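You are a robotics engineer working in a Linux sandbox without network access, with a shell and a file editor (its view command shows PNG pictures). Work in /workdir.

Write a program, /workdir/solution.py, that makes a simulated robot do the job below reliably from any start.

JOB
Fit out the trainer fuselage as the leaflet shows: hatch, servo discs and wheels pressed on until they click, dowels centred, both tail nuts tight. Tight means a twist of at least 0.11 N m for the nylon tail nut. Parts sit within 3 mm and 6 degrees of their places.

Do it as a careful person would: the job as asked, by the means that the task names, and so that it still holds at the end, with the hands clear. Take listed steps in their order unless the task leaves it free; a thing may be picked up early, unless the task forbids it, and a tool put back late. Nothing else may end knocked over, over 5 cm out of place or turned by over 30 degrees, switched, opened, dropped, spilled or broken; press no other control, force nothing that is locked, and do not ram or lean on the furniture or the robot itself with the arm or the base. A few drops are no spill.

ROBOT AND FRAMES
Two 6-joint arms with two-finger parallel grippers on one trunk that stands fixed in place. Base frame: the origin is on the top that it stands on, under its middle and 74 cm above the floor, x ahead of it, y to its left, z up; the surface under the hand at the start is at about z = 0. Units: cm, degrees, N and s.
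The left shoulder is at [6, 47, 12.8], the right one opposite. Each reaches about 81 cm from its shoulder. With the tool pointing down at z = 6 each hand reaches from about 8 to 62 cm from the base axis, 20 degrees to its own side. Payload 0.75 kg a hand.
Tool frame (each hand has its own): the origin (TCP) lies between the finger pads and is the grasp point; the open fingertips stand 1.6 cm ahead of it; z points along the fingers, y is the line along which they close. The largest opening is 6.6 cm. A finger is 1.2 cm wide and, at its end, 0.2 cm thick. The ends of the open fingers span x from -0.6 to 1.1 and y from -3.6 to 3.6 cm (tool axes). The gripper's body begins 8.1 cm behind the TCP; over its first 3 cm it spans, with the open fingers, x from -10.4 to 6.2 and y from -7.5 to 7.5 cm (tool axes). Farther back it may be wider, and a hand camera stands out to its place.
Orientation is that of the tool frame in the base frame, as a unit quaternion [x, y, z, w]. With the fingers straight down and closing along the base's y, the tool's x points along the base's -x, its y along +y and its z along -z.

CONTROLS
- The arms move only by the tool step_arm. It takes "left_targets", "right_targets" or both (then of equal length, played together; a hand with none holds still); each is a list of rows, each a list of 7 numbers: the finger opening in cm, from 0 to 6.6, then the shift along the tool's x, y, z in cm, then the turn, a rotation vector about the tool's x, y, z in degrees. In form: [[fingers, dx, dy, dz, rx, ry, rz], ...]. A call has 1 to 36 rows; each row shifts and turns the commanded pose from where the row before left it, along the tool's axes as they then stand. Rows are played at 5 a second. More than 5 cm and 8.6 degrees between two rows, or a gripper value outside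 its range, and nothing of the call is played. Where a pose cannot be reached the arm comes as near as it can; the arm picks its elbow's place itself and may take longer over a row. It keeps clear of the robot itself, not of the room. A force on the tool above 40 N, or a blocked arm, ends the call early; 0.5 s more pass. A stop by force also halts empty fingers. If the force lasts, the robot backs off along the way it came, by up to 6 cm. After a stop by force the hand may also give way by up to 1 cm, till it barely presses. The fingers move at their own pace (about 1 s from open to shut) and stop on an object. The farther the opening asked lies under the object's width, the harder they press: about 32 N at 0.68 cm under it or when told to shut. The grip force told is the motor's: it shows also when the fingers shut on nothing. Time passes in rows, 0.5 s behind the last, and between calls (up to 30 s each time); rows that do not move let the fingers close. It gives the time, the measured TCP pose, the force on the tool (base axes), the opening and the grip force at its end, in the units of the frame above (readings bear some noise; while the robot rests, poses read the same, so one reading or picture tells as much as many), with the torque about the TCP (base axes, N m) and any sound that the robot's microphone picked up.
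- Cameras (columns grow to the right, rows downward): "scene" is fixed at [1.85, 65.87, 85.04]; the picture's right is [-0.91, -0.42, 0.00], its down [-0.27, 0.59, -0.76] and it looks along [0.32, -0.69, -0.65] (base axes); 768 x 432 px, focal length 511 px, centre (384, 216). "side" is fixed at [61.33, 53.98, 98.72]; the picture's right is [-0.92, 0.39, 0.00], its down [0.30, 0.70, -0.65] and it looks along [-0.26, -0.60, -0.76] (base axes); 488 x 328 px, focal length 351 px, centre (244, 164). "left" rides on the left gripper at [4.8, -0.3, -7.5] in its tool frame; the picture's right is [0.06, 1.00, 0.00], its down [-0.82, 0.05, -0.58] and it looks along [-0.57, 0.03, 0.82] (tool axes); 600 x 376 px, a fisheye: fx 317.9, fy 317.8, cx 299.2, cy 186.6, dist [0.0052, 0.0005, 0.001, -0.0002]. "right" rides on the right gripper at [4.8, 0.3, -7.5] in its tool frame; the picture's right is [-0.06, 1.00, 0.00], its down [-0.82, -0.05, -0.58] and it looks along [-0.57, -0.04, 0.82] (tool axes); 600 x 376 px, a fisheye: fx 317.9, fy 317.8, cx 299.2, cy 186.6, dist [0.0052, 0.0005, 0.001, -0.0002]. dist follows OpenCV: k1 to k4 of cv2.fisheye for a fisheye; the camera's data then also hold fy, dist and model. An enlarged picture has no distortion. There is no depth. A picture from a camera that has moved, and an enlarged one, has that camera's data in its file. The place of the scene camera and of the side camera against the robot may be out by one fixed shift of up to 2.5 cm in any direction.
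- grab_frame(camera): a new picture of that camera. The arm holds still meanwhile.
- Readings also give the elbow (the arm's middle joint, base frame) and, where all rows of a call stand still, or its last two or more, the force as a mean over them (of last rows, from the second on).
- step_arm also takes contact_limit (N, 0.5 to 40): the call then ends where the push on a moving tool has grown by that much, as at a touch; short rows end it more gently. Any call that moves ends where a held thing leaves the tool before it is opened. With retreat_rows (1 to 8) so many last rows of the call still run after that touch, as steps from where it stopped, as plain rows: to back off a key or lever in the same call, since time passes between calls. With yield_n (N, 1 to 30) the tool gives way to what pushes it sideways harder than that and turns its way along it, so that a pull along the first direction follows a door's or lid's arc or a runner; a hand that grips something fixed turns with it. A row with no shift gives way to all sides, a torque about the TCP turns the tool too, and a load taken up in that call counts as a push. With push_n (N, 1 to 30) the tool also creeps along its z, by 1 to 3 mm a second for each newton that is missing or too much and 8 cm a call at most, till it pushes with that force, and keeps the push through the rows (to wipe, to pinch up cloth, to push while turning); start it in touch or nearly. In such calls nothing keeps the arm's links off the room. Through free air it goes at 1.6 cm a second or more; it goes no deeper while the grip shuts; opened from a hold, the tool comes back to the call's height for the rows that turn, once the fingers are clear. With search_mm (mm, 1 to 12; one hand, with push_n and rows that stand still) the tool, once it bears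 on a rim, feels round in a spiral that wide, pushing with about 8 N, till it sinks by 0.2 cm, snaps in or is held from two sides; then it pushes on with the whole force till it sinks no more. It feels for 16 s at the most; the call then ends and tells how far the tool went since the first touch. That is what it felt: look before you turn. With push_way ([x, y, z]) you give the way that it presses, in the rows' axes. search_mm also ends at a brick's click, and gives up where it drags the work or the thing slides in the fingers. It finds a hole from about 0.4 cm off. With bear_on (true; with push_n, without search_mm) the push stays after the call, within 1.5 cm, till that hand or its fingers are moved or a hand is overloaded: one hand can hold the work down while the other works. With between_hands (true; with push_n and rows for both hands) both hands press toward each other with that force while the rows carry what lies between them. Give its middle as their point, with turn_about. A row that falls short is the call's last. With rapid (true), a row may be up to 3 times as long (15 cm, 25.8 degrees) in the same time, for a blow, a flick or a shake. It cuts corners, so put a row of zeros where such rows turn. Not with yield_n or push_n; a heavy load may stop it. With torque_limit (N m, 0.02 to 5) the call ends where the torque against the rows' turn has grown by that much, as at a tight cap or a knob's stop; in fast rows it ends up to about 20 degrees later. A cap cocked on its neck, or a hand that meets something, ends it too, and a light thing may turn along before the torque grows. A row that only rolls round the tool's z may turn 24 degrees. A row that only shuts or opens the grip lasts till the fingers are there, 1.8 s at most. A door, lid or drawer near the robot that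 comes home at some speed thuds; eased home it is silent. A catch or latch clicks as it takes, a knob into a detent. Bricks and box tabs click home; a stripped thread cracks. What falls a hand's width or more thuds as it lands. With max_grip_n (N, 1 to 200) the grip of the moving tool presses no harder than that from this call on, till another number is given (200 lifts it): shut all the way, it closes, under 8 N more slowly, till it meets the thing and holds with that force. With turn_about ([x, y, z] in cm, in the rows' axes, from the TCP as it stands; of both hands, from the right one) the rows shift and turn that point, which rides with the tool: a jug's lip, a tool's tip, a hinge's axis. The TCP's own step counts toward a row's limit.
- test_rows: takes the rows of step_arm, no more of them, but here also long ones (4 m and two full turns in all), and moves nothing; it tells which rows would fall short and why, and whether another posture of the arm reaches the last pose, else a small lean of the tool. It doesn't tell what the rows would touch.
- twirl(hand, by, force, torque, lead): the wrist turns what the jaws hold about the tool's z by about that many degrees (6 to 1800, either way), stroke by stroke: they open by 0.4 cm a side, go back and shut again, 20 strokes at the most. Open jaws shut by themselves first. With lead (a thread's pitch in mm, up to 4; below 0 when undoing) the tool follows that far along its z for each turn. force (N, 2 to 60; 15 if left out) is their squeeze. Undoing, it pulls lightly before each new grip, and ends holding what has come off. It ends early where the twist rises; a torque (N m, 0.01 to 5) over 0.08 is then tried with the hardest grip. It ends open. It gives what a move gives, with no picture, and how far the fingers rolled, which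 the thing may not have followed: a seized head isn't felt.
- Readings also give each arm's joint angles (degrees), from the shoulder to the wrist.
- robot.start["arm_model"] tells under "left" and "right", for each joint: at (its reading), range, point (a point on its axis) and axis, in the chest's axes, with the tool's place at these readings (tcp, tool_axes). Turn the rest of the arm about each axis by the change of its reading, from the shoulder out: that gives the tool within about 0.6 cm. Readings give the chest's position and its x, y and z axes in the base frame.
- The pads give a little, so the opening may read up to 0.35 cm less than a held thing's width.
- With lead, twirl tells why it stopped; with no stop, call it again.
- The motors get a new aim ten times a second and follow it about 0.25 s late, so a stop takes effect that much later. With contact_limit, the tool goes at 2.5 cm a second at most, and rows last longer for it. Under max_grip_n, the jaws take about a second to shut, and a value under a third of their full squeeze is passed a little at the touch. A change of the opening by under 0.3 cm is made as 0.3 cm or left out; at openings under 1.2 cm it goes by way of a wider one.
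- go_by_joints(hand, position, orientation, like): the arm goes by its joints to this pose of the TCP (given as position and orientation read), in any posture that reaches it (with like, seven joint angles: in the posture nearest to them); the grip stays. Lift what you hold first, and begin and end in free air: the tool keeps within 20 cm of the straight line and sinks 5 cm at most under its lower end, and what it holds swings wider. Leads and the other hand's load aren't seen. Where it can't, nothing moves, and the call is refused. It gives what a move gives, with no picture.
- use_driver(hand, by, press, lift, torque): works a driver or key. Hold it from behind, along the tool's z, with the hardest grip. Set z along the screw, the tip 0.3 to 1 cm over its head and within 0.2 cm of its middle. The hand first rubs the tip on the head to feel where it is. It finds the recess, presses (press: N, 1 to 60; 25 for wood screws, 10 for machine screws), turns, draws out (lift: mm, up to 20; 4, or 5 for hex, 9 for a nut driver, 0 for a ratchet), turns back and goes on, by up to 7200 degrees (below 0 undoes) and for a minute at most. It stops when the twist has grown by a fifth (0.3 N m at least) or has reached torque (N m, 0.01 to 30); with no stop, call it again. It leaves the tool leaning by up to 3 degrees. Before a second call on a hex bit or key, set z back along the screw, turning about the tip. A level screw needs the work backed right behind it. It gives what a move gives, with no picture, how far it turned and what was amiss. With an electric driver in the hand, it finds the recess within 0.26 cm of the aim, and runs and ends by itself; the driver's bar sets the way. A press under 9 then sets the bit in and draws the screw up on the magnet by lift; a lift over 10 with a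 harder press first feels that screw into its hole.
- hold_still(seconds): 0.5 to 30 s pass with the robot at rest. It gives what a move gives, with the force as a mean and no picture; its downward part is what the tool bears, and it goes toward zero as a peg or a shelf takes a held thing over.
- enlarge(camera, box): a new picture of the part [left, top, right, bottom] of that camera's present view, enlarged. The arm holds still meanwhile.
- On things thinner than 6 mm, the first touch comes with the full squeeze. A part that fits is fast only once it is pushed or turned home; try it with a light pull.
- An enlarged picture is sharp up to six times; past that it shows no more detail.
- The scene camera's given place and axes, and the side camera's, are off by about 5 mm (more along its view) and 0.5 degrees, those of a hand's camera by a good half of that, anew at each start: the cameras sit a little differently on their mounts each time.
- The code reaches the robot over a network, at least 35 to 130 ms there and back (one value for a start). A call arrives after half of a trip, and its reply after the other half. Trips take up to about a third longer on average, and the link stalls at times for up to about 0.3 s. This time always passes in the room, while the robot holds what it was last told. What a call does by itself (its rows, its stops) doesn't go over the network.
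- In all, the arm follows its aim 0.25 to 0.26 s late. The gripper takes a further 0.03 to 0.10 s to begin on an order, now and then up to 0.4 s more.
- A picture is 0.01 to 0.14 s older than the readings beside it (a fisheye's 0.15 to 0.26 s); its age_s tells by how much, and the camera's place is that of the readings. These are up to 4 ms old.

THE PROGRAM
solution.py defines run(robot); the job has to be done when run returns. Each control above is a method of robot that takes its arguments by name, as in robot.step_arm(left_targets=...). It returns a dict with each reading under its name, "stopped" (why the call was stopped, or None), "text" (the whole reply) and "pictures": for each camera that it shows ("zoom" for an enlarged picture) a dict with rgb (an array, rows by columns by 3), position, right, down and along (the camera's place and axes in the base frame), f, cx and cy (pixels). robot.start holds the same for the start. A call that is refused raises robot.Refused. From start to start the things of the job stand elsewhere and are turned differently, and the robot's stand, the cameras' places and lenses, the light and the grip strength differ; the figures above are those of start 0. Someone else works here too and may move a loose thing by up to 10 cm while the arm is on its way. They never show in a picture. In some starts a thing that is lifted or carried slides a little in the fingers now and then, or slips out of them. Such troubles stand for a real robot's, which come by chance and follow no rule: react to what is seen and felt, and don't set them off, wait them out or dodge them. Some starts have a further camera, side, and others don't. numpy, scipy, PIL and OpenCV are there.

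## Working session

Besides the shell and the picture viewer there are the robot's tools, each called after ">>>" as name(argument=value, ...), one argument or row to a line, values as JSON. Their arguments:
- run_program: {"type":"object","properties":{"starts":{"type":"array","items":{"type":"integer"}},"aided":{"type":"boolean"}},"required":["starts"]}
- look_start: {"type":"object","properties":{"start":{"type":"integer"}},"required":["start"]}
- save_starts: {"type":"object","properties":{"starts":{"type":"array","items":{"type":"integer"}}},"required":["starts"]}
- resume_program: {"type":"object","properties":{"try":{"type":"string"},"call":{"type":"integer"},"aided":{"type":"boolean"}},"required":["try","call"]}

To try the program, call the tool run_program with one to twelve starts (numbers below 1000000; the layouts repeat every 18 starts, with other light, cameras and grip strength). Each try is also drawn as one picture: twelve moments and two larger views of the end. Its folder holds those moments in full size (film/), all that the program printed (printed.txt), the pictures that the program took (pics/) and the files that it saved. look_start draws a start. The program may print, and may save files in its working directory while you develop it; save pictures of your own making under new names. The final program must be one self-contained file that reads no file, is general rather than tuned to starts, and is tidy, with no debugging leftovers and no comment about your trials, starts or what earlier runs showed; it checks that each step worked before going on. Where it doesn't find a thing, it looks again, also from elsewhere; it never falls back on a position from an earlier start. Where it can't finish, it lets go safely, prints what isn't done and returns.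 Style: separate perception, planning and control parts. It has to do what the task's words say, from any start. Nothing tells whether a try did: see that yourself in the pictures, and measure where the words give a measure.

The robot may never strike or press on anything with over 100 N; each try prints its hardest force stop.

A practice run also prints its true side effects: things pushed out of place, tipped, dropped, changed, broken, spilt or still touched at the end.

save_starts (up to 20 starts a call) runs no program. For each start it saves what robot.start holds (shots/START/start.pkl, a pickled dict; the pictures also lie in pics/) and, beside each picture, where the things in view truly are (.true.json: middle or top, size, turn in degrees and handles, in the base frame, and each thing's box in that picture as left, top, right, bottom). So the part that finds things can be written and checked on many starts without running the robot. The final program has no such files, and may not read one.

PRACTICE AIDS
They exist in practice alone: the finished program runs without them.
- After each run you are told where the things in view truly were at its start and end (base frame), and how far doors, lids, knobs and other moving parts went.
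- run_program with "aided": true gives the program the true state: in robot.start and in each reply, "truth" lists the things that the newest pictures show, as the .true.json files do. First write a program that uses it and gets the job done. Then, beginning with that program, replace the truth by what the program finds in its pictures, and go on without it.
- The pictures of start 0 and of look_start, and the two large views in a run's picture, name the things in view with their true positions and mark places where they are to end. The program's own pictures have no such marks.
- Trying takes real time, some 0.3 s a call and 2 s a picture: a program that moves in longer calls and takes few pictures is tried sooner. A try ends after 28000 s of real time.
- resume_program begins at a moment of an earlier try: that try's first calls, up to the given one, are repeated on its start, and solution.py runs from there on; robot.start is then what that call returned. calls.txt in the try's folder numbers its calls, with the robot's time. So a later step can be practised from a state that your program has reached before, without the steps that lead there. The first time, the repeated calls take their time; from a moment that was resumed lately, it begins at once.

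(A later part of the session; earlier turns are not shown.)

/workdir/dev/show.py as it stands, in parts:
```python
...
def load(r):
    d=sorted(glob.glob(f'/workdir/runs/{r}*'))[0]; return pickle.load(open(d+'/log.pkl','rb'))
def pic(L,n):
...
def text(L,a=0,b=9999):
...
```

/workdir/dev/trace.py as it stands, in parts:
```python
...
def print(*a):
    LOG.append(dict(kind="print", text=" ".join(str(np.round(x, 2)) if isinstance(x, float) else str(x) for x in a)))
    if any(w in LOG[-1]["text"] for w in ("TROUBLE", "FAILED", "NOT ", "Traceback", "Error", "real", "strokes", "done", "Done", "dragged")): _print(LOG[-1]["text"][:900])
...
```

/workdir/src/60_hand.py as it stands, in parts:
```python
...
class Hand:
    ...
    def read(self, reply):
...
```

>>> run_program(
  starts=[5,12,10,11,7,15,14,4,17,6,8,1],
)

```text
start 5: the program ran to its end; ended at 496 s after 354 calls; force stops 0; side effects: fu wheel1 is still touched; picture: runs/026_start5/film.png
truly, at the start (base frame, cm): fuel tank middle [33.4, 28.2, 1.9], turned -104.0 degrees; receiver pack middle [23.6, -14.4, 1.4], turned -74.0 degrees; radio receiver middle [32.0, -6.6, 0.9], turned -90.0 degrees; tray servo middle [26.2, -22.4, 2.1], turned -62.0 degrees; tray servo middle [25.2, -28.9, 2.1], turned -89.0 degrees; tray servo middle [34.9, -39.5, 2.1], turned -116.0 degrees; wing dowel middle [32.4, 0.5, 1.9], turned -90.0 degrees; wing dowel middle [32.5, -2.7, 1.9], turned -90.0 degrees; tailplane middle [28.6, -52.2, 2.1], turned -88.0 degrees; tail fin middle [57.8, 25.6, 5.6], turned -93.0 degrees; tank hatch middle [31.0, 12.9, 1.1], turned -103.0 degrees; servo disc middle [32.7, -19.7, 0.5], turned -78.0 degrees; servo disc middle [34.8, -24.4, 0.5], turned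 -100.0 degrees; servo disc middle [33.1, -34.3, 0.5], turned -89.0 degrees; nylon tail nut middle [18.8, -34.2, 0.6], turned -85.0 degrees; nylon tail nut middle [22.9, -37.5, 0.6], turned -80.0 degrees
truly, at the end (base frame, cm): fuel tank middle [33.4, 28.2, 1.9], turned -104.0 degrees; receiver pack middle [23.6, -14.4, 1.4], turned -74.0 degrees; radio receiver middle [32.0, -6.6, 0.9], turned -90.0 degrees; tray servo middle [44.1, -17.4, 10.9], turned -90.0 degrees; tray servo middle [44.0, -13.0, 10.9], turned -90.0 degrees; tray servo middle [44.0, -21.8, 10.9], turned -90.0 degrees; wing dowel middle [43.9, -25.1, 12.0], turned -90.0 degrees; wing dowel middle [44.0, -0.9, 12.0], turned -90.0 degrees; tailplane middle [28.6, -52.2, 2.1], turned -88.0 degrees; tail fin middle [57.8, 25.6, 5.6], turned -93.0 degrees; tank hatch middle [31.0, 12.9, 1.1], turned -103.0 degrees; servo disc middle [43.1, -17.4, 13.1], turned -46.0 degrees; servo disc middle [43.0, -21.8, 13.1], turned 112.0 degrees; servo disc middle [43.0, -13.0, 13.1], turned -75.0 degrees; nylon tail nut middle [18.8, -34.2, 0.6], turned -85.0 degrees; nylon tail nut middle [22.9, -37.5, 0.6], turned -80.0 degrees
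servo disc 3 TROUBLE it is not in the hand as it was at [-36.89   9.15   0.49] from [-36.89   9.15   0.49]
servo disc 3 NOT SEATED
front dowel NOT SEATED
right wheel TROUBLE out of reach at [ 6.33 27.47  2.8 ] from [ 6.33 27.47  2.8 ]
right wheel NOT SEATED
.gap(room, side, joints, balls, wanted) < wanted - 1e-6:
       ~~~~~~~~^^^^^^^^^^^^^^^^^^^^^^^^^^^^^^^^^^^
  File "solution.py", line 1442, in gap
    links = self.calibration.links(side, joints)
  File "solution.py", line 851, in links
    frames[-1] = frames[-1] @ twist_pose(self.value(side, self.REMAINDER))
                              ~~~~~~~~~~^^^^^^^^^^^^^^^^^^^^^^^^^^^^^^^^^^
  File "solution.py", line 80, in twist_pose
    return pose(twist[:3], turn_matrix(twist[3:]))
                           ~~~~~~~~~~~^^^^^^^^^^^
  File "solution.py", line 37, in turn_matrix
    return cv2.Rodrigues(np.asarray(vector, float))[0]
           ~~~~~~~~~~~~~^^^^^^^^^^^^^^^^^^^^^^^^^^^
TimeoutError

real 1106 cpu 99

start 12: the program ran to its end; ended at 541 s after 388 calls; force stops 1, the hardest at 44 N; side effects: none; picture: runs/026_start12/film.png
truly, at the start (base frame, cm): fuel tank middle [34.3, 29.7, 1.9], turned -101.0 degrees; receiver pack middle [25.4, -14.2, 1.4], turned -89.0 degrees; radio receiver middle [33.0, -16.0, 0.9], turned -74.0 degrees; tray servo middle [24.6, -19.6, 2.1], turned -100.0 degrees; tray servo middle [26.0, -25.7, 2.1], turned -68.0 degrees; tray servo middle [35.2, -40.7, 2.1], turned -55.0 degrees; wing dowel middle [30.1, 2.4, 1.9], turned -77.0 degrees; wing dowel middle [30.8, -0.7, 1.9], turned -77.0 degrees; tailplane middle [45.8, -49.9, 2.1], turned -93.0 degrees; tail fin middle [55.1, 26.8, 5.6], turned -91.0 degrees; tank hatch middle [17.1,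 4.7, 1.1], turned -92.0 degrees; servo disc middle [34.5, -22.5, 0.5], turned -88.0 degrees; servo disc middle [33.5, -27.1, 0.5], turned -90.0 degrees; servo disc middle [26.6, -31.9, 0.5], turned -77.0 degrees; nylon tail nut middle [24.0, -38.5, 0.6], turned -99.0 degrees; nylon tail nut middle [21.8, -48.3, 0.6], turned -80.0 degrees
truly, at the end (base frame, cm): fuel tank middle [34.3, 29.7, 1.9], turned -101.0 degrees; receiver pack middle [25.4, -14.2, 1.4], turned -89.0 degrees; radio receiver middle [33.0, -16.0, 0.9], turned -74.0 degrees; tray servo middle [44.0, -13.0, 10.9], turned -90.0 degrees; tray servo middle [44.0, -17.4, 10.9], turned -90.0 degrees; tray servo middle [44.0, -21.8, 10.9], turned -90.0 degrees; wing dowel middle [31.4, -3.5, 0.3], turned -97.0 degrees; wing dowel middle [44.0, -0.9, 12.0], turned -90.0 degrees; tailplane middle [45.8, -49.9, 2.1], turned -93.0 degrees; tail fin middle [55.1, 26.8, 5.6], turned -91.0 degrees; tank hatch middle [17.1, 4.7, 1.1], turned -92.0 degrees; servo disc middle [43.0, -21.8, 13.1], turned 108.0 degrees; servo disc middle [43.0, -17.4, 13.1], turned -75.0 degrees; servo disc middle [43.0, -13.0, 13.1], turned 76.0 degrees; nylon tail nut middle [24.0, -38.5, 0.6], turned -99.0 degrees; nylon tail nut middle [21.8, -48.3, 0.6], turned -80.0 degrees
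servo disc 3 TROUBLE it is not in the hand as it was at [-34.99   9.53   0.51] from [-34.99   9.53   0.51]
servo disc 3 NOT SEATED
front dowel TROUBLE it is not in the hand as it was at [-10.12  13.79   1.75] from [-10.12  13.79   1.75]
front dowel NOT SEATED
front dowel NOT SEATED
rear dowel TROUBLE it is not where it was at [-13.02  12.1    1.87] from [-13.02  12.1    1.87]
rear dowel NOT SEATED
rear dowel TROUBLE it is not where it was at [-16.36  12.68   1.85] from [-16.36  12.68   1.85]
rear dowel NOT SEATED
rear dowel TROUBLE it is not where it was at [-16.4   13.35   1.86] from [-16.4   13.35   1.86]
rear dowel NOT SEATED
rear dowel TROUBLE the fingers missed it at [-16.03  12.45   1.88] from [-16.03  12.45   1.88]
notice(kind, rest, colouring):
                        ~~~~~~^^^^^^^^^^^^^^^^^^^^^^^
  File "solution.py", line 768, in notice
    template = Template(kind, apply(inverse(start), eye))
  File "solution.py", line 695, in __init__
    depth, paint, _ = cast(placed(kind.solids, inverse(view)), rays)
                      ~~~~^^^^^^^^^^^^^^^^^^^^^^^^^^^^^^^^^^^^^^^^^^
  File "solution.py", line 263, in cast
    entries = np.where(slope < 0, crossing, -np.inf)
    @array_function_from_c_func_and_dispatcher(_multiarray_umath.where)
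    
TimeoutError

real 1121 cpu 94

start 10: the program ran to its end; ended at 548 s after 386 calls; force stops 0; side effects: none; picture: runs/026_start10/film.png
truly, at the start (base frame, cm): fuel tank middle [32.1, 26.6, 1.9], turned -93.0 degrees; receiver pack middle [25.4, -16.3, 1.4], turned -86.0 degrees; radio receiver middle [34.1, -13.4, 0.9], turned -77.0 degrees; tray servo middle [27.8, -22.0, 2.1], turned -99.0 degrees; tray servo middle [20.5, -23.0, 2.1], turned -57.0 degrees; tray servo middle [26.1, -32.1, 2.1], turned -87.0 degrees; wing dowel middle [28.7, 0.6, 1.9], turned -66.0 degrees; wing dowel middle [30.0, -2.4, 1.9], turned -66.0 degrees; tailplane middle [47.3, -52.2, 2.1], turned -96.0 degrees; tail fin middle [44.0, 24.2, 5.6], turned -115.0 degrees; tank hatch middle [29.4, 12.8, 1.1], turned -99.0 degrees; servo disc middle [35.3, -21.9, 0.5], turned -85.0 degrees; servo disc middle [33.8, -27.6, 0.5], turned -73.0 degrees; servo disc middle [34.2, -38.2, 0.5], turned -104.0 degrees; nylon tail nut middle [24.8, -37.5, 0.6], turned -99.0 degrees; nylon tail nut middle [20.4, -45.7, 0.6], turned -69.0 degrees
truly, at the end (base frame, cm): fuel tank middle [32.1, 26.6, 1.9], turned -93.0 degrees; receiver pack middle [25.4, -16.3, 1.4], turned -86.0 degrees; radio receiver middle [34.1, -13.4, 0.9], turned -77.0 degrees; tray servo middle [44.0, -13.0, 10.9], turned -90.0 degrees; tray servo middle [44.1, -21.7, 10.9], turned -90.0 degrees; tray servo middle [44.0, -17.4, 10.9], turned -90.0 degrees; wing dowel middle [44.0, -0.9, 12.0], turned -90.0 degrees; wing dowel middle [44.0, -25.1, 12.0], turned -90.0 degrees; tailplane middle [47.3, -52.2, 2.1], turned -96.0 degrees; tail fin middle [44.0, 24.2, 5.6], turned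 -115.0 degrees; tank hatch middle [29.4, 12.8, 1.1], turned -99.0 degrees; servo disc middle [43.0, -13.0, 13.1], turned -73.0 degrees; servo disc middle [43.0, -17.4, 13.1], turned -91.0 degrees; nylon tail nut middle [24.8, -37.5, 0.6], turned -99.0 degrees; nylon tail nut middle [20.4, -45.7, 0.6], turned -69.0 degrees; main wheel middle [14.4, 28.4, 3.1], turned -94.0 degrees
front dowel NOT SEATED
rear dowel NOT SEATED
right wheel TROUBLE out of reach at [ 7.3  30.19  2.74] from [ 7.3  30.19  2.74]
right wheel NOT SEATED
right wheel TROUBLE out of reach at [ 7.28 30.07  2.75] from [ 7.28 30.07  2.75]
.py", line 697, in __init__
    gap, nearest = ndimage.distance_transform_edt(~hit.reshape(grid.shape[:2]), return_indices=True)
                   ~~~~~~~~~~~~~~~~~~~~~~~~~~~~~~^^^^^^^^^^^^^^^^^^^^^^^^^^^^^^^^^^^^^^^^^^^^^^^^^^^
    dt = ft - np.indices(input.shape, dtype=ft.dtype)
              ~~~~~~~~~~^^^^^^^^^^^^^^^^^^^^^^^^^^^^^
    res[i] = idx
    ~~~^^^
TimeoutError

real 1160 cpu 95

start 11: the program ran to its end; ended at 555 s after 392 calls; force stops 0; side effects: none; picture: runs/026_start11/film.png
truly, at the start (base frame, cm): fuel tank middle [39.0, 22.7, 1.9], turned -89.0 degrees; receiver pack middle [21.3, -16.3, 1.4], turned -87.0 degrees; radio receiver middle [33.4, -10.7, 0.9], turned -75.0 degrees; tray servo middle [21.2, -22.2, 2.1], turned -92.0 degrees; tray servo middle [20.8, -28.2, 2.1], turned -94.0 degrees; tray servo middle [21.7, -34.1, 2.1], turned -72.0 degrees; wing dowel middle [27.7, -2.6, 1.9], turned -83.0 degrees; wing dowel middle [28.1, -5.8, 1.9], turned -83.0 degrees; tailplane middle [41.2, -48.6, 2.1], turned -114.0 degrees; tail fin middle [54.2, 22.3, 5.6], turned -88.0 degrees; tank hatch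 middle [19.1, 12.0, 1.1], turned -77.0 degrees; servo disc middle [29.0, -17.5, 0.5], turned -111.0 degrees; servo disc middle [28.3, -25.8, 0.5], turned -104.0 degrees; servo disc middle [27.5, -31.6, 0.5], turned -104.0 degrees; nylon tail nut middle [35.2, -30.9, 0.6], turned -113.0 degrees; nylon tail nut middle [19.4, -41.2, 0.6], turned -58.0 degrees
truly, at the end (base frame, cm): fuel tank middle [39.0, 22.7, 1.9], turned -89.0 degrees; receiver pack middle [21.3, -16.3, 1.4], turned -87.0 degrees; radio receiver middle [33.4, -10.7, 0.9], turned -75.0 degrees; tray servo middle [44.0, -13.0, 10.9], turned -90.0 degrees; tray servo middle [44.0, -17.3, 10.9], turned -90.0 degrees; tray servo middle [44.1, -21.7, 10.9], turned -90.0 degrees; wing dowel middle [44.1, -25.1, 12.0], turned -90.0 degrees; wing dowel middle [44.0, -0.9, 12.0], turned -90.0 degrees; tailplane middle [41.2, -48.6, 2.1], turned -114.0 degrees; tail fin middle [54.2, 22.3, 5.6], turned -88.0 degrees; tank hatch middle [19.1, 12.0, 1.1], turned -77.0 degrees; servo disc middle [43.0, -17.3, 13.1], turned -97.0 degrees; servo disc middle [43.1, -21.7, 13.1], turned -76.0 degrees; nylon tail nut middle [35.2, -30.9, 0.6], turned -113.0 degrees; nylon tail nut middle [19.4, -41.2, 0.6], turned -58.0 degrees; main wheel middle [34.3, 3.0, 4.0], turned -90.0 degrees
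front dowel NOT SEATED
right wheel TROUBLE stopped in row 4 (left hand): the held thing left the tool; the commanded pose is now the measured one at [-9.5  -9.67  4.  ] from [12.18 14.83  2.75]
lf.gap(room, side, joints, balls, wanted) < wanted - 1e-6:
       ~~~~~~~~^^^^^^^^^^^^^^^^^^^^^^^^^^^^^^^^^^^
  File "solution.py", line 1444, in gap
    return room.gap(arm_balls(links), room.gap(moved_balls(links[-1], BODY_BALLS), most))
                                               ~~~~~~~~~~~^^^^^^^^^^^^^^^^^^^^^^^
  File "solution.py", line 1042, in moved_balls
    return np.c_[apply(matrix, balls[:, :3]), balls[:, 3]]
           ~~~~~^^^^^^^^^^^^^^^^^^^^^^^^^^^^^^^^^^^^^^^^^^
    def __getitem__(self, key):
    
TimeoutError

real 1151 cpu 90

start 7: the program ran to its end; ended at 527 s after 330 calls; force stops 0; side effects: none; picture: runs/026_start7/film.png
truly, at the start (base frame, cm): fuel tank middle [32.1, 28.3, 1.9], turned -109.0 degrees; receiver pack middle [20.7, -13.3, 1.4], turned -118.0 degrees; radio receiver middle [28.6, -15.2, 0.9], turned -88.0 degrees; tray servo middle [18.6, -22.6, 2.1], turned -99.0 degrees; tray servo middle [17.9, -27.1, 2.1], turned -90.0 degrees; tray servo middle [27.6, -39.4, 2.1], turned -87.0 degrees; wing dowel middle [25.6, -2.3, 1.9], turned -99.0 degrees; wing dowel middle [25.1, -5.5, 1.9], turned -99.0 degrees; tailplane middle [41.1, -54.2, 2.1], turned -111.0 degrees; tail fin middle [51.9, 17.9, 5.6], turned -76.0 degrees; tank hatch middle [26.4, 8.6, 1.1], turned -104.0 degrees; servo disc middle [30.4, -22.0, 0.5], turned -95.0 degrees; servo disc middle [24.7, -26.0, 0.5], turned -99.0 degrees; servo disc middle [23.3, -33.7, 0.5], turned -86.0 degrees; nylon tail nut middle [16.2, -32.6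, 0.6], turned -115.0 degrees; nylon tail nut middle [22.0, -44.0, 0.6], turned -122.0 degrees
truly, at the end (base frame, cm): fuel tank middle [32.1, 28.3, 1.9], turned -109.0 degrees; receiver pack middle [20.7, -13.3, 1.4], turned -118.0 degrees; radio receiver middle [28.6, -15.2, 0.9], turned -88.0 degrees; tray servo middle [39.1, -13.0, 10.9], turned -90.0 degrees; tray servo middle [39.0, -17.4, 10.9], turned -90.0 degrees; tray servo middle [39.0, -21.8, 10.9], turned -90.0 degrees; wing dowel middle [35.6, -0.3, 13.2], turned -88.0 degrees; wing dowel middle [25.1, -5.5, 1.9], turned -99.0 degrees; tailplane middle [41.1, -54.2, 2.1], turned -111.0 degrees; tail fin middle [51.9, 17.9, 5.6], turned -76.0 degrees; tank hatch middle [26.4, 8.6, 1.1], turned -104.0 degrees; servo disc middle [38.0, -21.8, 13.1], turned -96.0 degrees; servo disc middle [38.1, -13.0, 13.1], turned -101.0 degrees; servo disc middle [38.0, -17.4, 13.1], turned 34.0 degrees; nylon tail nut middle [16.2, -32.6, 0.6], turned -115.0 degrees; nylon tail nut middle [22.0, -44.0, 0.6], turned -122.0 degrees
front dowel TROUBLE it is not where it was put at [-13.4    0.04  12.1 ] from [-14.82  13.37   1.79]
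front dowel NOT SEATED
^^^^^^^^^^^^^^^^^^^^^^^^^^^^^^^^^^^^^^^^
  File "solution.py", line 1014, in candidates
    for score, where in notice(kind, rest, colouring):
                        ~~~~~~^^^^^^^^^^^^^^^^^^^^^^^
  File "solution.py", line 768, in notice
    template = Template(kind, apply(inverse(start), eye))
  File "solution.py", line 689, in __init__
    flat, distance = corners[:, :2] / corners[:, 2:], np.linalg.norm(kind.centre - eye)
                                                      ~~~~~~~~~~~~~~^^^^^^^^^^^^^^^^^^^
    sqnorm = x.dot(x)
TimeoutError

real 1125 cpu 97

start 15: the program ran to its end; ended at 597 s after 359 calls; force stops 0; side effects: fu tank is still touched; picture: runs/026_start15/film.png
truly, at the start (base frame, cm): fuel tank middle [30.1, 28.6, 1.9], turned -99.0 degrees; receiver pack middle [21.4, -13.8, 1.4], turned -76.0 degrees; radio receiver middle [32.5, -11.8, 0.9], turned -65.0 degrees; tray servo middle [22.1, -18.9, 2.1], turned -85.0 degrees; tray servo middle [19.4, -24.8, 2.1], turned -81.0 degrees; tray servo middle [35.4, -38.1, 2.1], turned -113.0 degrees; wing dowel middle [30.5, 2.4, 1.9], turned -111.0 degrees; wing dowel middle [29.4, -0.5, 1.9], turned -111.0 degrees; tailplane middle [46.6, -52.1, 2.1], turned -60.0 degrees; tail fin middle [61.0, 23.8, 5.6], turned -84.0 degrees; tank hatch middle [24.9, 14.0, 1.1], turned -83.0 degrees; servo disc middle [31.8, -20.8, 0.5], turned -103.0 degrees; servo disc middle [32.6, -27.1, 0.5], turned -97.0 degrees; servo disc middle [25.7, -32.2, 0.5], turned -86.0 degrees; nylon tail nut middle [28.6, -36.6, 0.6], turned -80.0 degrees; nylon tail nut middle [25.4, -42.0, 0.6], turned -93.0 degrees
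truly, at the end (base frame, cm): fuel tank middle [29.8, 28.7, 5.4], turned -100.0 degrees; receiver pack middle [21.4, -13.8, 1.4], turned -76.0 degrees; radio receiver middle [32.5, -11.8, 0.9], turned -65.0 degrees; tray servo middle [22.1, -18.9, 2.1], turned -85.0 degrees; tray servo middle [19.4, -24.8, 2.1], turned -81.0 degrees; tray servo middle [35.4, -38.1, 2.1], turned -113.0 degrees; wing dowel middle [44.1, -25.1, 12.0], turned -90.0 degrees; wing dowel middle [44.1, -0.9, 12.0], turned -90.0 degrees; tailplane middle [46.6, -52.1, 2.1], turned -60.0 degrees; tail fin middle [61.0, 23.8, 5.6], turned -84.0 degrees; tank hatch middle [24.9, 14.0, 1.1], turned -83.0 degrees; servo disc middle [31.8, -20.8, 0.5], turned -103.0 degrees; servo disc middle [32.6, -27.1, 0.5], turned -97.0 degrees; servo disc middle [25.7, -32.2, 0.5], turned -86.0 degrees; nylon tail nut middle [28.6, -36.6, 0.6], turned -80.0 degrees; nylon tail nut middle [25.4, -42.0, 0.6], turned -93.0 degrees
right wheel TROUBLE out of reach at [15.93 21.22  2.77] from [15.93 21.22  2.77]
right wheel NOT SEATED
right wheel TROUBLE out of reach at [23.74 24.59  2.79] from [23.74 24.59  2.79]
right wheel NOT SEATED
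right wheel TROUBLE out of reach at [23.75 24.66  2.74] from [23.75 24.66  2.74]
right wheel NOT SEATED
right wheel FAILED it was not found
left wheel FAILED it was not found
front dowel NOT SEATED
frames = self.base(side) @ np.array(self.arms[side].frames(joints + self.value(side, self.OFFSETS)))
                                        ~~~~~~~~~~~~~~~~~~~~~~^^^^^^^^^^^^^^^^^^^^^^^^^^^^^^^^^^^^^^^^^
  File "solution.py", line 128, in frames
    frames.append(frames[-1] @ pose(link) @ spin(axis, angle))
                                            ~~~~^^^^^^^^^^^^^
  File "solution.py", line 33, in spin
    return pose(turn=turn_matrix(axis * np.radians(degrees)))
                     ~~~~~~~~~~~^^^^^^^^^^^^^^^^^^^^^^^^^^^^
  File "solution.py", line 37, in turn_matrix
    return cv2.Rodrigues(np.asarray(vector, float))[0]
           ~~~~~~~~~~~~~^^^^^^^^^^^^^^^^^^^^^^^^^^^
TimeoutError

real 1210 cpu 120

start 14: the program ran to its end; ended at 544 s after 342 calls; force stops 2, the hardest at 40 N; side effects: none; picture: runs/026_start14/film.png
truly, at the start (base frame, cm): fuel tank middle [36.5, 34.2, 1.9], turned -117.0 degrees; receiver pack middle [23.9, -8.7, 1.4], turned -74.0 degrees; radio receiver middle [32.0, -7.2, 0.9], turned -115.0 degrees; tray servo middle [22.9, -17.7, 2.1], turned -87.0 degrees; tray servo middle [33.1, -32.2, 2.1], turned -101.0 degrees; tray servo middle [23.2, -24.7, 2.1], turned -50.0 degrees; wing dowel middle [31.7, 3.0, 1.9], turned -77.0 degrees; wing dowel middle [32.4, -0.2, 1.9], turned -77.0 degrees; tailplane middle [45.2, -51.7, 2.1], turned -105.0 degrees; tail fin middle [55.9, 25.9, 5.6], turned -83.0 degrees; tank hatch middle [14.0, 7.6, 1.1], turned -97.0 degrees; servo disc middle [32.9, -15.0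, 0.5], turned -74.0 degrees; servo disc middle [32.3, -22.0, 0.5], turned -74.0 degrees; servo disc middle [34.1, -27.4, 0.5], turned -91.0 degrees; nylon tail nut middle [32.7, -41.9, 0.6], turned -62.0 degrees; nylon tail nut middle [18.4, -33.0, 0.6], turned -62.0 degrees
truly, at the end (base frame, cm): fuel tank middle [36.5, 34.2, 1.9], turned -117.0 degrees; receiver pack middle [23.9, -8.7, 1.4], turned -74.0 degrees; radio receiver middle [32.0, -7.2, 0.9], turned -115.0 degrees; tray servo middle [22.9, -17.7, 2.1], turned -87.0 degrees; tray servo middle [33.1, -32.2, 2.1], turned -101.0 degrees; tray servo middle [23.2, -24.7, 2.1], turned -50.0 degrees; wing dowel middle [31.7, 3.0, 1.9], turned -77.0 degrees; wing dowel middle [32.4, -0.2, 1.9], turned -77.0 degrees; tailplane middle [45.2, -51.7, 2.1], turned -105.0 degrees; tail fin middle [55.9, 25.9, 5.6], turned -83.0 degrees; tank hatch middle [14.0, 7.6, 1.1], turned -97.0 degrees; servo disc middle [32.9, -15.0, 0.5], turned -74.0 degrees; servo disc middle [32.3, -22.0, 0.5], turned -74.0 degrees; servo disc middle [34.1, -27.4, 0.5], turned -91.0 degrees; nylon tail nut middle [32.7, -41.9, 0.6], turned -62.0 degrees; nylon tail nut middle [18.4, -33.0, 0.6], turned -62.0 degrees
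right wheel NOT SEATED
right wheel TROUBLE out of reach at [-9.49 -9.58  4.01] from [-9.49 -9.59  3.49]
right wheel NOT SEATED
right wheel TROUBLE out of reach at [22.79 19.48  2.79] from [22.79 19.48  2.79]
right wheel NOT SEATED
left wheel TROUBLE it is not where it was at [-9.57 -9.64  3.57] from [-9.57 -9.64  3.57]
left wheel NOT SEATED
left wheel TROUBLE out of reach at [ -9.62 -11.68   3.62] from [ -9.62 -11.68   3.62]
left wheel NOT SEATED
 gaps[index])
                  ~~~~~~~~~~~~~^^^^^^^^^^^^^^^^^^^^^^^^^^^^^^^^^^^^
  File "solution.py", line 1090, in hand_gap
    return self.gap(moved_balls(tool, BODY_BALLS), self.gap(moved_balls(tool, hand_balls(opening)), most))
           ~~~~~~~~^^^^^^^^^^^^^^^^^^^^^^^^^^^^^^^^^^^^^^^^^^^^^^^^^^^^^^^^^^^^^^^^^^^^^^^^^^^^^^^^^^^^^^^
  File "solution.py", line 1081, in gap
    boxed = np.sqrt(np.einsum("ij,ij->i", boxed, boxed))
                    ~~~~~~~~~^^^^^^^^^^^^^^^^^^^^^^^^^^
    return c_einsum(*operands, **kwargs)
TimeoutError

real 1141 cpu 110

start 4: the program ran to its end; ended at 521 s after 393 calls; force stops 1, the hardest at 40 N; side effects: fu tailplane is still touched; picture: runs/026_start4/film.png
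truly, at the start (base frame, cm): fuel tank middle [36.5, 19.7, 1.9], turned -116.0 degrees; receiver pack middle [26.5, -25.9, 1.4], turned -78.0 degrees; radio receiver middle [33.8, -26.2, 0.9], turned -117.0 degrees; tray servo middle [20.4, -30.7, 2.1], turned -92.0 degrees; tray servo middle [24.5, -38.1, 2.1], turned -82.0 degrees; tray servo middle [25.4, -44.4, 2.1], turned -77.0 degrees; wing dowel middle [32.8, -11.0, 1.9], turned -94.0 degrees; wing dowel middle [32.5, -14.2, 1.9], turned -94.0 degrees; tailplane middle [26.7, -62.8, 2.1], turned -97.0 degrees; tail fin middle [61.1, 8.6, 5.6], turned -111.0 degrees; tank hatch middle [19.9, -6.6, 1.1], turned -95.0 degrees; servo disc middle [34.3, -32.0, 0.5], turned -74.0 degrees; servo disc middle [28.3, -30.8, 0.5], turned -93.0 degrees; servo disc middle [34.3, -42.5, 0.5], turned -113.0 degrees; nylon tail nut middle [33.9, -51.9, 0.6], turned -122.0 degrees; nylon tail nut middle [25.7, -54.9, 0.6], turned -96.0 degrees
truly, at the end (base frame, cm): fuel tank middle [36.5, 19.7, 1.9], turned -116.0 degrees; receiver pack middle [26.5, -25.9, 1.4], turned -78.0 degrees; radio receiver middle [33.8, -26.2, 0.9], turned -117.0 degrees; tray servo middle [20.4, -30.7, 2.1], turned -92.0 degrees; tray servo middle [24.5, -38.1, 2.1], turned -82.0 degrees; tray servo middle [25.4, -44.4, 2.1], turned -77.0 degrees; wing dowel middle [44.1, -10.9, 12.0], turned -90.0 degrees; wing dowel middle [44.0, -35.1, 12.0], turned -90.0 degrees; tailplane middle [44.1, -52.9, 16.0], turned -90.0 degrees; tail fin middle [61.1, 8.6, 5.6], turned -111.0 degrees; tank hatch middle [19.9, -6.6, 1.1], turned -95.0 degrees; servo disc middle [34.3, -32.0, 0.5], turned -74.0 degrees; servo disc middle [28.3, -30.8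, 0.5], turned -93.0 degrees; servo disc middle [34.3, -42.5, 0.5], turned -113.0 degrees; nylon tail nut middle [13.7, -26.0, 0.6], turned 87.0 degrees; main wheel middle [34.3, -7.0, 4.0], turned 90.0 degrees
right wheel TROUBLE stopped (right hand): the force on the tool passed its limit at 40 N (the readings are from after the stop); the commanded pose is now the measured one at [16.2  25.5   2.87] from [16.2  25.5   2.87]
right wheel NOT SEATED
right wheel FAILED no grip reaches both the part and its place
front dowel NOT SEATED
front dowel TROUBLE it is not where it was at [-13.42   0.28  12.08] from [-13.42   0.28  12.08]
front dowel NOT SEATED
rear dowel NOT SEATED
s_quat().tolist(), like=self.reply[self.side + "_joint angles"])
               ^^^^^^^^^^^^^^^^^^^^^^^^^^^^^^^^^^^^^^^^^^^^^^^^^^^^^^^^^^^^^^^^^^^^^^^^^^^^^^^^^^^^^^^^^^^^^^^^^^^^^^^^^^^^^^^^^^^^^^^^
  File "solution.py", line 1550, in order
    self.read(control(**arguments))
              ~~~~~~~^^^^^^^^^^^^^
  File "solution.py", line 2178, in call
    r = getattr(self.robot, name)(**k)
           ~~~~~~~~~~~~^^
         ~~~~^^^^^^^^^^^^^^^^^^^^^^^^^^
  File "<frozen codecs>", line 312, in __init__
TimeoutError

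real 1125 cpu 89

start 17: the program ran to its end; ended at 568 s after 252 calls; force stops 0; side effects: none; picture: runs/026_start17/film.png
truly, at the start (base frame, cm): fuel tank middle [35.6, 25.6, 1.9], turned -85.0 degrees; receiver pack middle [24.8, -15.0, 1.4], turned -83.0 degrees; radio receiver middle [33.8, -9.1, 0.9], turned -91.0 degrees; tray servo middle [23.5, -21.4, 2.1], turned -90.0 degrees; tray servo middle [26.2, -26.1, 2.1], turned -67.0 degrees; tray servo middle [15.4, -23.9, 2.1], turned -75.0 degrees; wing dowel middle [26.5, -0.7, 1.9], turned -96.0 degrees; wing dowel middle [26.1, -3.8, 1.9], turned -96.0 degrees; tailplane middle [46.4, -51.3, 2.1], turned -111.0 degrees; tail fin middle [57.8, 21.6, 5.6], turned -69.0 degrees; tank hatch middle [22.6, 12.3, 1.1], turned -89.0 degrees; servo disc middle [34.8, -19.8, 0.5], turned -92.0 degrees; servo disc middle [34.2, -25.3, 0.5], turned -114.0 degrees; servo disc middle [24.3, -31.1, 0.5], turned -106.0 degrees; nylon tail nut middle [30.2, -46.5, 0.6], turned -70.0 degrees; nylon tail nut middle [24.6, -37.9, 0.6], turned -91.0 degrees
truly, at the end (base frame, cm): fuel tank middle [35.6, 25.6, 1.9], turned -85.0 degrees; receiver pack middle [24.8, -15.0, 1.4], turned -83.0 degrees; radio receiver middle [33.8, -9.1, 0.9], turned -91.0 degrees; tray servo middle [23.5, -21.4, 2.1], turned -90.0 degrees; tray servo middle [26.2, -26.1, 2.1], turned -67.0 degrees; tray servo middle [15.4, -23.9, 2.1], turned -75.0 degrees; wing dowel middle [26.5, -0.7, 1.9], turned -96.0 degrees; wing dowel middle [26.1, -3.8, 1.9], turned -96.0 degrees; tailplane middle [44.1, -42.5, 13.6], turned -90.0 degrees; tail fin middle [44.0, -43.0, 19.5], turned -89.0 degrees; tank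 hatch middle [22.6, 12.3, 1.1], turned -89.0 degrees; servo disc middle [34.8, -19.8, 0.5], turned -92.0 degrees; servo disc middle [34.2, -25.3, 0.5], turned -114.0 degrees; servo disc middle [24.3, -31.1, 0.5], turned -106.0 degrees; nylon tail nut middle [40.7, -42.8, 15.3], turned 169.0 degrees; nylon tail nut middle [47.3, -42.8, 14.8], turned -162.0 degrees
left tail nut FAILED out of reach
right tail nut strokes 30 seen 0.89 [ 0.02 -0.03 -0.31]
real 1143 cpu 83

start 6: the program ran to its end; ended at 192 s after 83 calls; force stops 0; side effects: none; picture: runs/026_start6/film.png
truly, at the start (base frame, cm): fuel tank middle [32.0, 37.6, 1.9], turned -78.0 degrees; receiver pack middle [17.4, -8.9, 1.4], turned -101.0 degrees; radio receiver middle [27.6, -7.3, 0.9], turned -89.0 degrees; tray servo middle [17.9, -14.4, 2.1], turned -104.0 degrees; tray servo middle [21.2, -22.6, 2.1], turned -60.0 degrees; tray servo middle [32.6, -36.6, 2.1], turned -114.0 degrees; wing dowel middle [24.4, 3.7, 1.9], turned -111.0 degrees; wing dowel middle [23.3, 0.7, 1.9], turned -111.0 degrees; tailplane middle [33.8, -53.5, 2.1], turned -96.0 degrees; tail fin middle [53.6, 25.9, 5.6], turned -53.0 degrees; tank hatch middle [20.4, 15.3, 1.1], turned -107.0 degrees; servo disc middle [27.0, -14.3, 0.5], turned -83.0 degrees; servo disc middle [28.9, -22.4, 0.5], turned -95.0 degrees; servo disc middle [28.3, -27.5, 0.5], turned -74.0 degrees; nylon tail nut middle [21.8, -32.2, 0.6], turned -119.0 degrees; nylon tail nut middle [25.7, -42.2, 0.6], turned -99.0 degrees
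truly, at the end (base frame, cm): fuel tank middle [32.0, 37.6, 1.9], turned -78.0 degrees; receiver pack middle [17.4, -8.9, 1.4], turned -101.0 degrees; radio receiver middle [27.6, -7.3, 0.9], turned -89.0 degrees; tray servo middle [17.9, -14.4, 2.1], turned -104.0 degrees; tray servo middle [21.2, -22.6, 2.1], turned -60.0 degrees; tray servo middle [32.6, -36.6, 2.1], turned -114.0 degrees; wing dowel middle [24.4, 3.7, 1.9], turned -111.0 degrees; wing dowel middle [23.3, 0.7, 1.9], turned -111.0 degrees; tailplane middle [34.2, -50.1, 1.7], turned -94.0 degrees; tail fin middle [53.6, 25.9, 5.6], turned -53.0 degrees; tank hatch middle [20.4, 15.3, 1.1], turned -107.0 degrees; servo disc middle [27.0, -14.3, 0.5], turned -83.0 degrees; servo disc middle [28.9, -22.4, 0.5], turned -95.0 degrees; servo disc middle [28.3, -27.5, 0.5], turned -74.0 degrees; nylon tail nut middle [7.9, -7.4, 0.6], turned -168.0 degrees; nylon tail nut middle [9.5, -12.1, 0.6], turned 154.0 degrees
tailplane FAILED it is not where it was
real 594 cpu 73

start 8: the program ran to its end; ended at 536 s after 237 calls; force stops 0; side effects: none; picture: runs/026_start8/film.png
truly, at the start (base frame, cm): fuel tank middle [31.2, 38.2, 1.9], turned -79.0 degrees; receiver pack middle [16.7, -8.1, 1.4], turned -97.0 degrees; radio receiver middle [25.3, -10.5, 0.9], turned -75.0 degrees; tray servo middle [20.1, -16.6, 2.1], turned -115.0 degrees; tray servo middle [16.5, -22.5, 2.1], turned -87.0 degrees; tray servo middle [27.4, -36.6, 2.1], turned -67.0 degrees; wing dowel middle [24.1, 2.6, 1.9], turned -82.0 degrees; wing dowel middle [24.5, -0.6, 1.9], turned -82.0 degrees; tailplane middle [30.9, -51.8, 2.1], turned -96.0 degrees; tail fin middle [43.4, 37.6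, 5.6], turned -93.0 degrees; tank hatch middle [27.9, 15.3, 1.1], turned -104.0 degrees; servo disc middle [27.7, -17.2, 0.5], turned -97.0 degrees; servo disc middle [25.3, -22.2, 0.5], turned -60.0 degrees; servo disc middle [26.9, -27.8, 0.5], turned -99.0 degrees; nylon tail nut middle [29.7, -41.5, 0.6], turned -60.0 degrees; nylon tail nut middle [7.4, -26.2, 0.6], turned -83.0 degrees
truly, at the end (base frame, cm): fuel tank middle [31.2, 38.2, 1.9], turned -79.0 degrees; receiver pack middle [16.7, -8.1, 1.4], turned -97.0 degrees; radio receiver middle [25.3, -10.5, 0.9], turned -75.0 degrees; tray servo middle [20.1, -16.6, 2.1], turned -115.0 degrees; tray servo middle [16.5, -22.5, 2.1], turned -87.0 degrees; tray servo middle [27.4, -36.6, 2.1], turned -67.0 degrees; wing dowel middle [24.1, 2.6, 1.9], turned -82.0 degrees; wing dowel middle [24.5, -0.6, 1.9], turned -82.0 degrees; tailplane middle [39.0, -37.6, 13.6], turned -90.0 degrees; tail fin middle [38.9, -38.0, 19.5], turned -89.0 degrees; tank hatch middle [27.9, 15.3, 1.1], turned -104.0 degrees; servo disc middle [27.7, -17.2, 0.5], turned -97.0 degrees; servo disc middle [25.3, -22.2, 0.5], turned -60.0 degrees; servo disc middle [26.9, -27.8, 0.5], turned -99.0 degrees; nylon tail nut middle [11.0, 13.1, 0.6], turned -40.0 degrees; nylon tail nut middle [35.7, -37.8, 14.8], turned 45.0 degrees
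dragged to [-68.69   7.69   1.82] -10.6 due [-68.47   7.93   1.8 ] -15.14
left tail nut strokes 26 seen 0.89 [ 0.06 -0.06  0.06]
lf.gap(room, side, joints, balls, wanted) < wanted - 1e-6:
       ~~~~~~~~^^^^^^^^^^^^^^^^^^^^^^^^^^^^^^^^^^^
  File "solution.py", line 1444, in gap
    return room.gap(arm_balls(links), room.gap(moved_balls(links[-1], BODY_BALLS), most))
                                               ~~~~~~~~~~~^^^^^^^^^^^^^^^^^^^^^^^
  File "solution.py", line 1042, in moved_balls
    return np.c_[apply(matrix, balls[:, :3]), balls[:, 3]]
           ~~~~~^^^^^^^^^^^^^^^^^^^^^^^^^^^^^^^^^^^^^^^^^^
    def __getitem__(self, key):
    
TimeoutError

real 1175 cpu 80

start 1: the program ran to its end; ended at 529 s after 362 calls; force stops 0; side effects: none; picture: runs/026_start1/film.png
truly, at the start (base frame, cm): fuel tank middle [25.5, 26.7, 1.9], turned -122.0 degrees; receiver pack middle [18.5, -21.0, 1.4], turned -85.0 degrees; radio receiver middle [25.7, -14.0, 0.9], turned -60.0 degrees; tray servo middle [17.4, -25.6, 2.1], turned -89.0 degrees; tray servo middle [17.3, -31.3, 2.1], turned -109.0 degrees; tray servo middle [32.3, -46.6, 2.1], turned -75.0 degrees; wing dowel middle [26.5, -3.6, 1.9], turned -77.0 degrees; wing dowel middle [27.2, -6.8, 1.9], turned -77.0 degrees; tailplane middle [24.1, -63.4, 2.1], turned -84.0 degrees; tail fin middle [57.0, 17.5, 5.6], turned -86.0 degrees; tank hatch middle [22.3, 12.1, 1.1], turned -99.0 degrees; servo disc middle [23.7, -25.6, 0.5], turned -88.0 degrees; servo disc middle [28.6, -30.9, 0.5], turned -103.0 degrees; servo disc middle [28.3, -36.7, 0.5], turned -122.0 degrees; nylon tail nut middle [20.4, -42.1, 0.6], turned -71.0 degrees; nylon tail nut middle [18.0, -53.1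, 0.6], turned -68.0 degrees
truly, at the end (base frame, cm): fuel tank middle [25.5, 26.7, 1.9], turned -122.0 degrees; receiver pack middle [18.5, -21.0, 1.4], turned -85.0 degrees; radio receiver middle [25.7, -14.0, 0.9], turned -60.0 degrees; tray servo middle [17.4, -25.6, 2.1], turned -89.0 degrees; tray servo middle [17.3, -31.3, 2.1], turned -109.0 degrees; tray servo middle [32.3, -46.6, 2.1], turned -75.0 degrees; wing dowel middle [26.5, -3.6, 1.9], turned -77.0 degrees; wing dowel middle [27.2, -6.8, 1.9], turned -77.0 degrees; tailplane middle [38.9, -47.6, 13.6], turned -89.0 degrees; tail fin middle [39.0, -47.9, 19.5], turned -90.0 degrees; tank hatch middle [22.3, 12.1, 1.1], turned -99.0 degrees; servo disc middle [23.7, -25.6, 0.5], turned -88.0 degrees; servo disc middle [28.6, -30.9, 0.5], turned -103.0 degrees; servo disc middle [28.3, -36.7, 0.5], turned -122.0 degrees; nylon tail nut middle [42.3, -47.8, 14.8], turned -91.0 degrees; nylon tail nut middle [18.0, -53.1, 0.6], turned -68.0 degrees
dragged to [-70.39  15.3    1.78] 16.59 due [-69.8   15.07   1.79] 17.78
dragged to [-69.18  16.     1.77] 24.71 due [-69.35  15.55   1.74] 24.83
right tail nut strokes 29 seen 0.94 [ 0.02 -0.07 -0.18]
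real 1085 cpu 77
```

```bash
cd /workdir; for r in 5 10 15 14; do python - <<E
exec(open('/workdir/dev/show.py').read().split("if __name__")[0])
L=load('026_start$r/')
ix=[i for i,l in enumerate(L) if l['kind']=='print' and 'out of reach' in l['text']]
print('== $r',ix)
i=ix[0]; text(L,i-6,i+1)
p=[l for l in L[:i] if l['kind']=='play'][-1]; print(p['reply']['text'][:300]); print(p['joints'],p['aim'])
E
done 2>&1 | cut -c1-250
```

```text
Traceback (most recent call last):
  File "<stdin>", line 2, in <module>
  File "<string>", line 4, in load
NotADirectoryError: [Errno 20] Not a directory: '/workdir/runs/026_start5/calls.txt/log.pkl'
Traceback (most recent call last):
  File "<stdin>", line 2, in <module>
  File "<string>", line 4, in load
NotADirectoryError: [Errno 20] Not a directory: '/workdir/runs/026_start10/calls.txt/log.pkl'
Traceback (most recent call last):
  File "<stdin>", line 2, in <module>
  File "<string>", line 4, in load
NotADirectoryError: [Errno 20] Not a directory: '/workdir/runs/026_start15/calls.txt/log.pkl'
Traceback (most recent call last):
  File "<stdin>", line 2, in <module>
  File "<string>", line 4, in load
NotADirectoryError: [Errno 20] Not a directory: '/workdir/runs/026_start14/calls.txt/log.pkl'
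```

```bash
cd /workdir; sed -i "s|    d=sorted(glob.glob(f'/workdir/runs/{r}\*'))\[0\]; return|    d=sorted(glob.glob(f'/workdir/runs/{r}*'),key=len)[0]; return|" dev/show.py; for r in 5 10 15 14; do python - <<E
exec(open('/workdir/dev/show.py').read().split("if __name__")[0])
L=load('026_start$r')
ix=[i for i,l in enumerate(L) if l['kind']=='print' and 'out of reach' in l['text']]
print('== $r',ix)
i=ix[0]; text(L,i-5,i+1)
p=[l for l in L[:i] if l['kind']=='play'][-1]; print(p['reply']['text'][:200].split('\n')[0]); print(p['joints'],p['aim'])
E
done 2>&1 | cut -c1-220; grep -n -i refus runs/026_start5/calls.txt | head -3; tail -3 runs/026_start5/calls.txt | cut -c1-300
```

```text
== 5 [535]
530   homed [-0.14  0.41  0.07]
532   fit s71 wheel q0.81 n346 s2.3 d [0.01 0.02 0.  ] [ 5.41  0.59 -0.61]
533   fit s71 wheel q0.81 n347 s0.7 d [0.01 0.02 0.  ] [ 5.41  0.59 -0.59]
534   fit s71 fuselage q0.50 n887 s2.7 d [0.   0.05 0.06] [ 0.02  0.08 -0.07]
535 >> right wheel TROUBLE out of reach at [ 6.33 27.47  2.8 ] from [ 6.33 27.47  2.8 ]
t: 451.3
[-31.78  60.54  30.92 -33.95  68.46 -27.62] [-33.26  59.43  30.47 -34.42  68.99 -27.77]
== 10 [542, 604]
537   homed [0.13 0.51 0.22]
538   homed [ 0.11  0.24 -0.26]
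540   fit s71 wheel q0.85 n322 s1.8 d [ 0.    0.01 -0.  ] [ 4.28  0.42 -0.35]
541   fit s71 fuselage q0.52 n902 s2.3 d [ 0.02 -0.01  0.02] [ 0.06  0.05 -0.1 ]
542 >> right wheel TROUBLE out of reach at [ 7.3  30.19  2.74] from [ 7.3  30.19  2.74]
t: 463.3
[-31.97  60.6   31.89 -34.73  66.83 -22.19] [-33.44  59.41  31.58 -35.54  67.44 -22.13]
== 15 [113, 147, 197]
108   homed [ 0.24  0.41 -0.24]
110   fit s19 wheel q0.80 n380 s0.2 d [ 0. -0.  0.] [ 0.03 -0.56  0.03]
111   fit s19 wheel q0.79 n378 s0.1 d [-0. -0.  0.] [ 0.04 -0.32  0.02]
112   fit s19 fuselage q0.56 n783 s3.9 d [-0.08 -0.   -0.13] [ 0.27 -0.13  0.17]
113 >> right wheel TROUBLE out of reach at [15.93 21.22  2.77] from [15.93 21.22  2.77]
t: 131.3
[-31.19  59.89  35.2  -36.63  64.53 -20.81] [-32.84  58.26  34.08 -37.75  65.31 -21.04]
== 14 [145, 226, 603]
141   fit s21 wheel q0.73 n350 s2.2 d [-0.16 -0.1   0.26] [-0.18 -0.22 -1.19]
142   fit s21 wheel q0.74 n351 s1.7 d [-0.16 -0.1   0.26] [-0.16 -0.37 -1.18]
143 >> right wheel short -0.09 
144 t179.7 l carry_out/let_go/set_fingers n1  tip [-9.99 -9.59  6.82] lag [ 0.15  2.    1.13  0.27 -0.2   0.12] ---++- F [ 5.5 -4.5 -0.4] o6.22  
145 >> right wheel TROUBLE out of reach at [-9.49 -9.58  4.01] from [-9.49 -9.59  3.49]
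t: 179.7
[-38.53  50.51  38.6   -5.79  77.03 138.5 ] [-38.68  48.51  37.47  -6.06  77.22 138.38]
352 494.8 s step_arm
353 496.4 s step_arm
354 496.4 s enlarge
```

```bash
cd /workdir; python dev/show.py 026_start5 505 536 | cut -c1-200; python dev/show.py 026_start15 78 114 | cut -c1-200; python dev/show.py 026_start5 p 67 68 69 70 71 72
```

```text
505   homed [-0.04  0.03  0.92]
506   homed [0.47 0.61 0.23]
507   homed [ 0.08  0.64 -0.19]
508   homed [0.1  0.23 0.01]
510   fit s69 wheel q0.82 n362 s0.4 d [0. 0. 0.] [-0.   -0.9   0.01]
511   fit s69 wheel q0.82 n358 s0.3 d [0. 0. 0.] [-0.01 -0.62  0.02]
512   fit s69 fuselage q0.54 n838 s0.6 d [-0.01 -0.    0.02] [-0.01  0.02  0.01]
513   homed [0.06 0.1  0.1 ]
514   homed [ 0.63  0.69 -0.21]
515   homed [ 0.08  0.59 -0.26]
516   homed [-0.04  0.38 -0.11]
518   fit s70 wheel q0.82 n364 s0.1 d [ 0. -0.  0.] [ 0.04 -0.12 -0.02]
519   fit s70 wheel q0.81 n365 s0.4 d [ 0.   -0.    0.01] [ 0.06 -0.85 -0.02]
520   fit s70 fuselage q0.52 n876 s1.6 d [-0.02 -0.    0.05] [0.03 0.09 0.01]
521   homed [ 0.07  0.   -0.14]
522   homed [ 0.17 -0.29 -0.04]
523 >> right wheel try 0 miss [ 0.16 -0.13 -0.04]
524   homed [ 0.29 -0.68  0.01]
525 t451.3 l enter/wiggle/push n11  tip [-10.42 -12.18   4.54] lag [ 1.48  1.11  0.45  0.47 -0.53  0.15] --+--+ F [11.5 -4.3  2.1] o5.18  
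526   homed [-0.08 -0.73  1.26]
527 >> wiggled [-0.08  0.    1.21]
528   homed [0.66 0.49 0.17]
529   homed [ 0.02  0.71 -0.26]
530   homed [-0.14  0.41  0.07]
532   fit s71 wheel q0.81 n346 s2.3 d [0.01 0.02 0.  ] [ 5.41  0.59 -0.61]
533   fit s71 wheel q0.81 n347 s0.7 d [0.01 0.02 0.  ] [ 5.41  0.59 -0.59]
534   fit s71 fuselage q0.50 n887 s2.7 d [0.   0.05 0.06] [ 0.02  0.08 -0.07]
535 >> right wheel TROUBLE out of reach at [ 6.33 27.47  2.8 ] from [ 6.33 27.47  2.8 ]
78   homed [0.02 0.31 0.03]
80   fit s16 wheel q0.78 n383 s0.2 d [-0.  0.  0.] [ 0.02 -0.38 -0.  ]
81   fit s16 wheel q0.78 n390 s0.0 d [-0.  0. -0.] [-0.03 -0.09 -0.01]
82   fit s16 fuselage q0.62 n661 s4.5 d [ 0.1  -0.08 -0.04] [-0.05 -0.06  0.03]
83   homed [ 0.11  0.14 -0.01]
84   homed [ 0.09 -0.24  0.03]
85 >> right wheel try 0 miss [ 0.08 -0.08  0.03]
86   homed [ 0.12 -0.62  0.01]
87 t131.3 l enter/wiggle/push n11  tip [-10.19 -12.41   3.24] lag [ 1.65  1.63  1.12  1.12 -0.78  0.23] --+--+ F [-1.8  3.4 -7.3] o5.11  
88   homed [ 0.12 -0.65  0.03]
89 >> wiggled [0.11 0.07 0.01]
90   homed [0.43 0.7  0.11]
91   homed [0.18 0.53 0.26]
92   homed [ 0.06  0.16 -0.15]
94   fit s17 wheel q0.78 n385 s1.5 d [ 0.    0.01 -0.02] [ 3.48 -0.04 -0.18]
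95   fit s17 wheel q0.77 n385 s0.5 d [ 0.    0.01 -0.02] [ 3.46  0.33 -0.2 ]
96   fit s17 fuselage q0.63 n709 s5.2 d [ 0.05  0.01 -0.17] [-0.   -0.13 -0.  ]
97   homed [-0.29  0.1   1.64]
98   homed [ 0.77  1.13 -0.47]
99   homed [ 0.58  0.93 -0.71]
100   homed [ 0.36  0.47 -0.4 ]
102   fit s18 wheel q0.78 n379 s0.1 d [ 0.01 -0.01  0.02] [ 0.16 -0.08 -0.02]
103   fit s18 wheel q0.78 n380 s0.1 d [ 0.   -0.01  0.02] [ 0.15 -0.1  -0.03]
104   fit s18 fuselage q0.32 n803 s2.5 d [ 0.02 -0.08  0.03] [ 0.09  0.03 -0.12]
105   homed [ 0.35  0.08 -0.33]
106   homed [ 0.49  1.39 -0.37]
107   homed [0.43 0.7  1.03]
108   homed [ 0.24  0.41 -0.24]
110   fit s19 wheel q0.80 n380 s0.2 d [ 0. -0.  0.] [ 0.03 -0.56  0.03]
111   fit s19 wheel q0.79 n378 s0.1 d [-0. -0.  0.] [ 0.04 -0.32  0.02]
112   fit s19 fuselage q0.56 n783 s3.9 d [-0.08 -0.   -0.13] [ 0.27 -0.13  0.17]
113 >> right wheel TROUBLE out of reach at [15.93 21.22  2.77] from [15.93 21.22  2.77]
```

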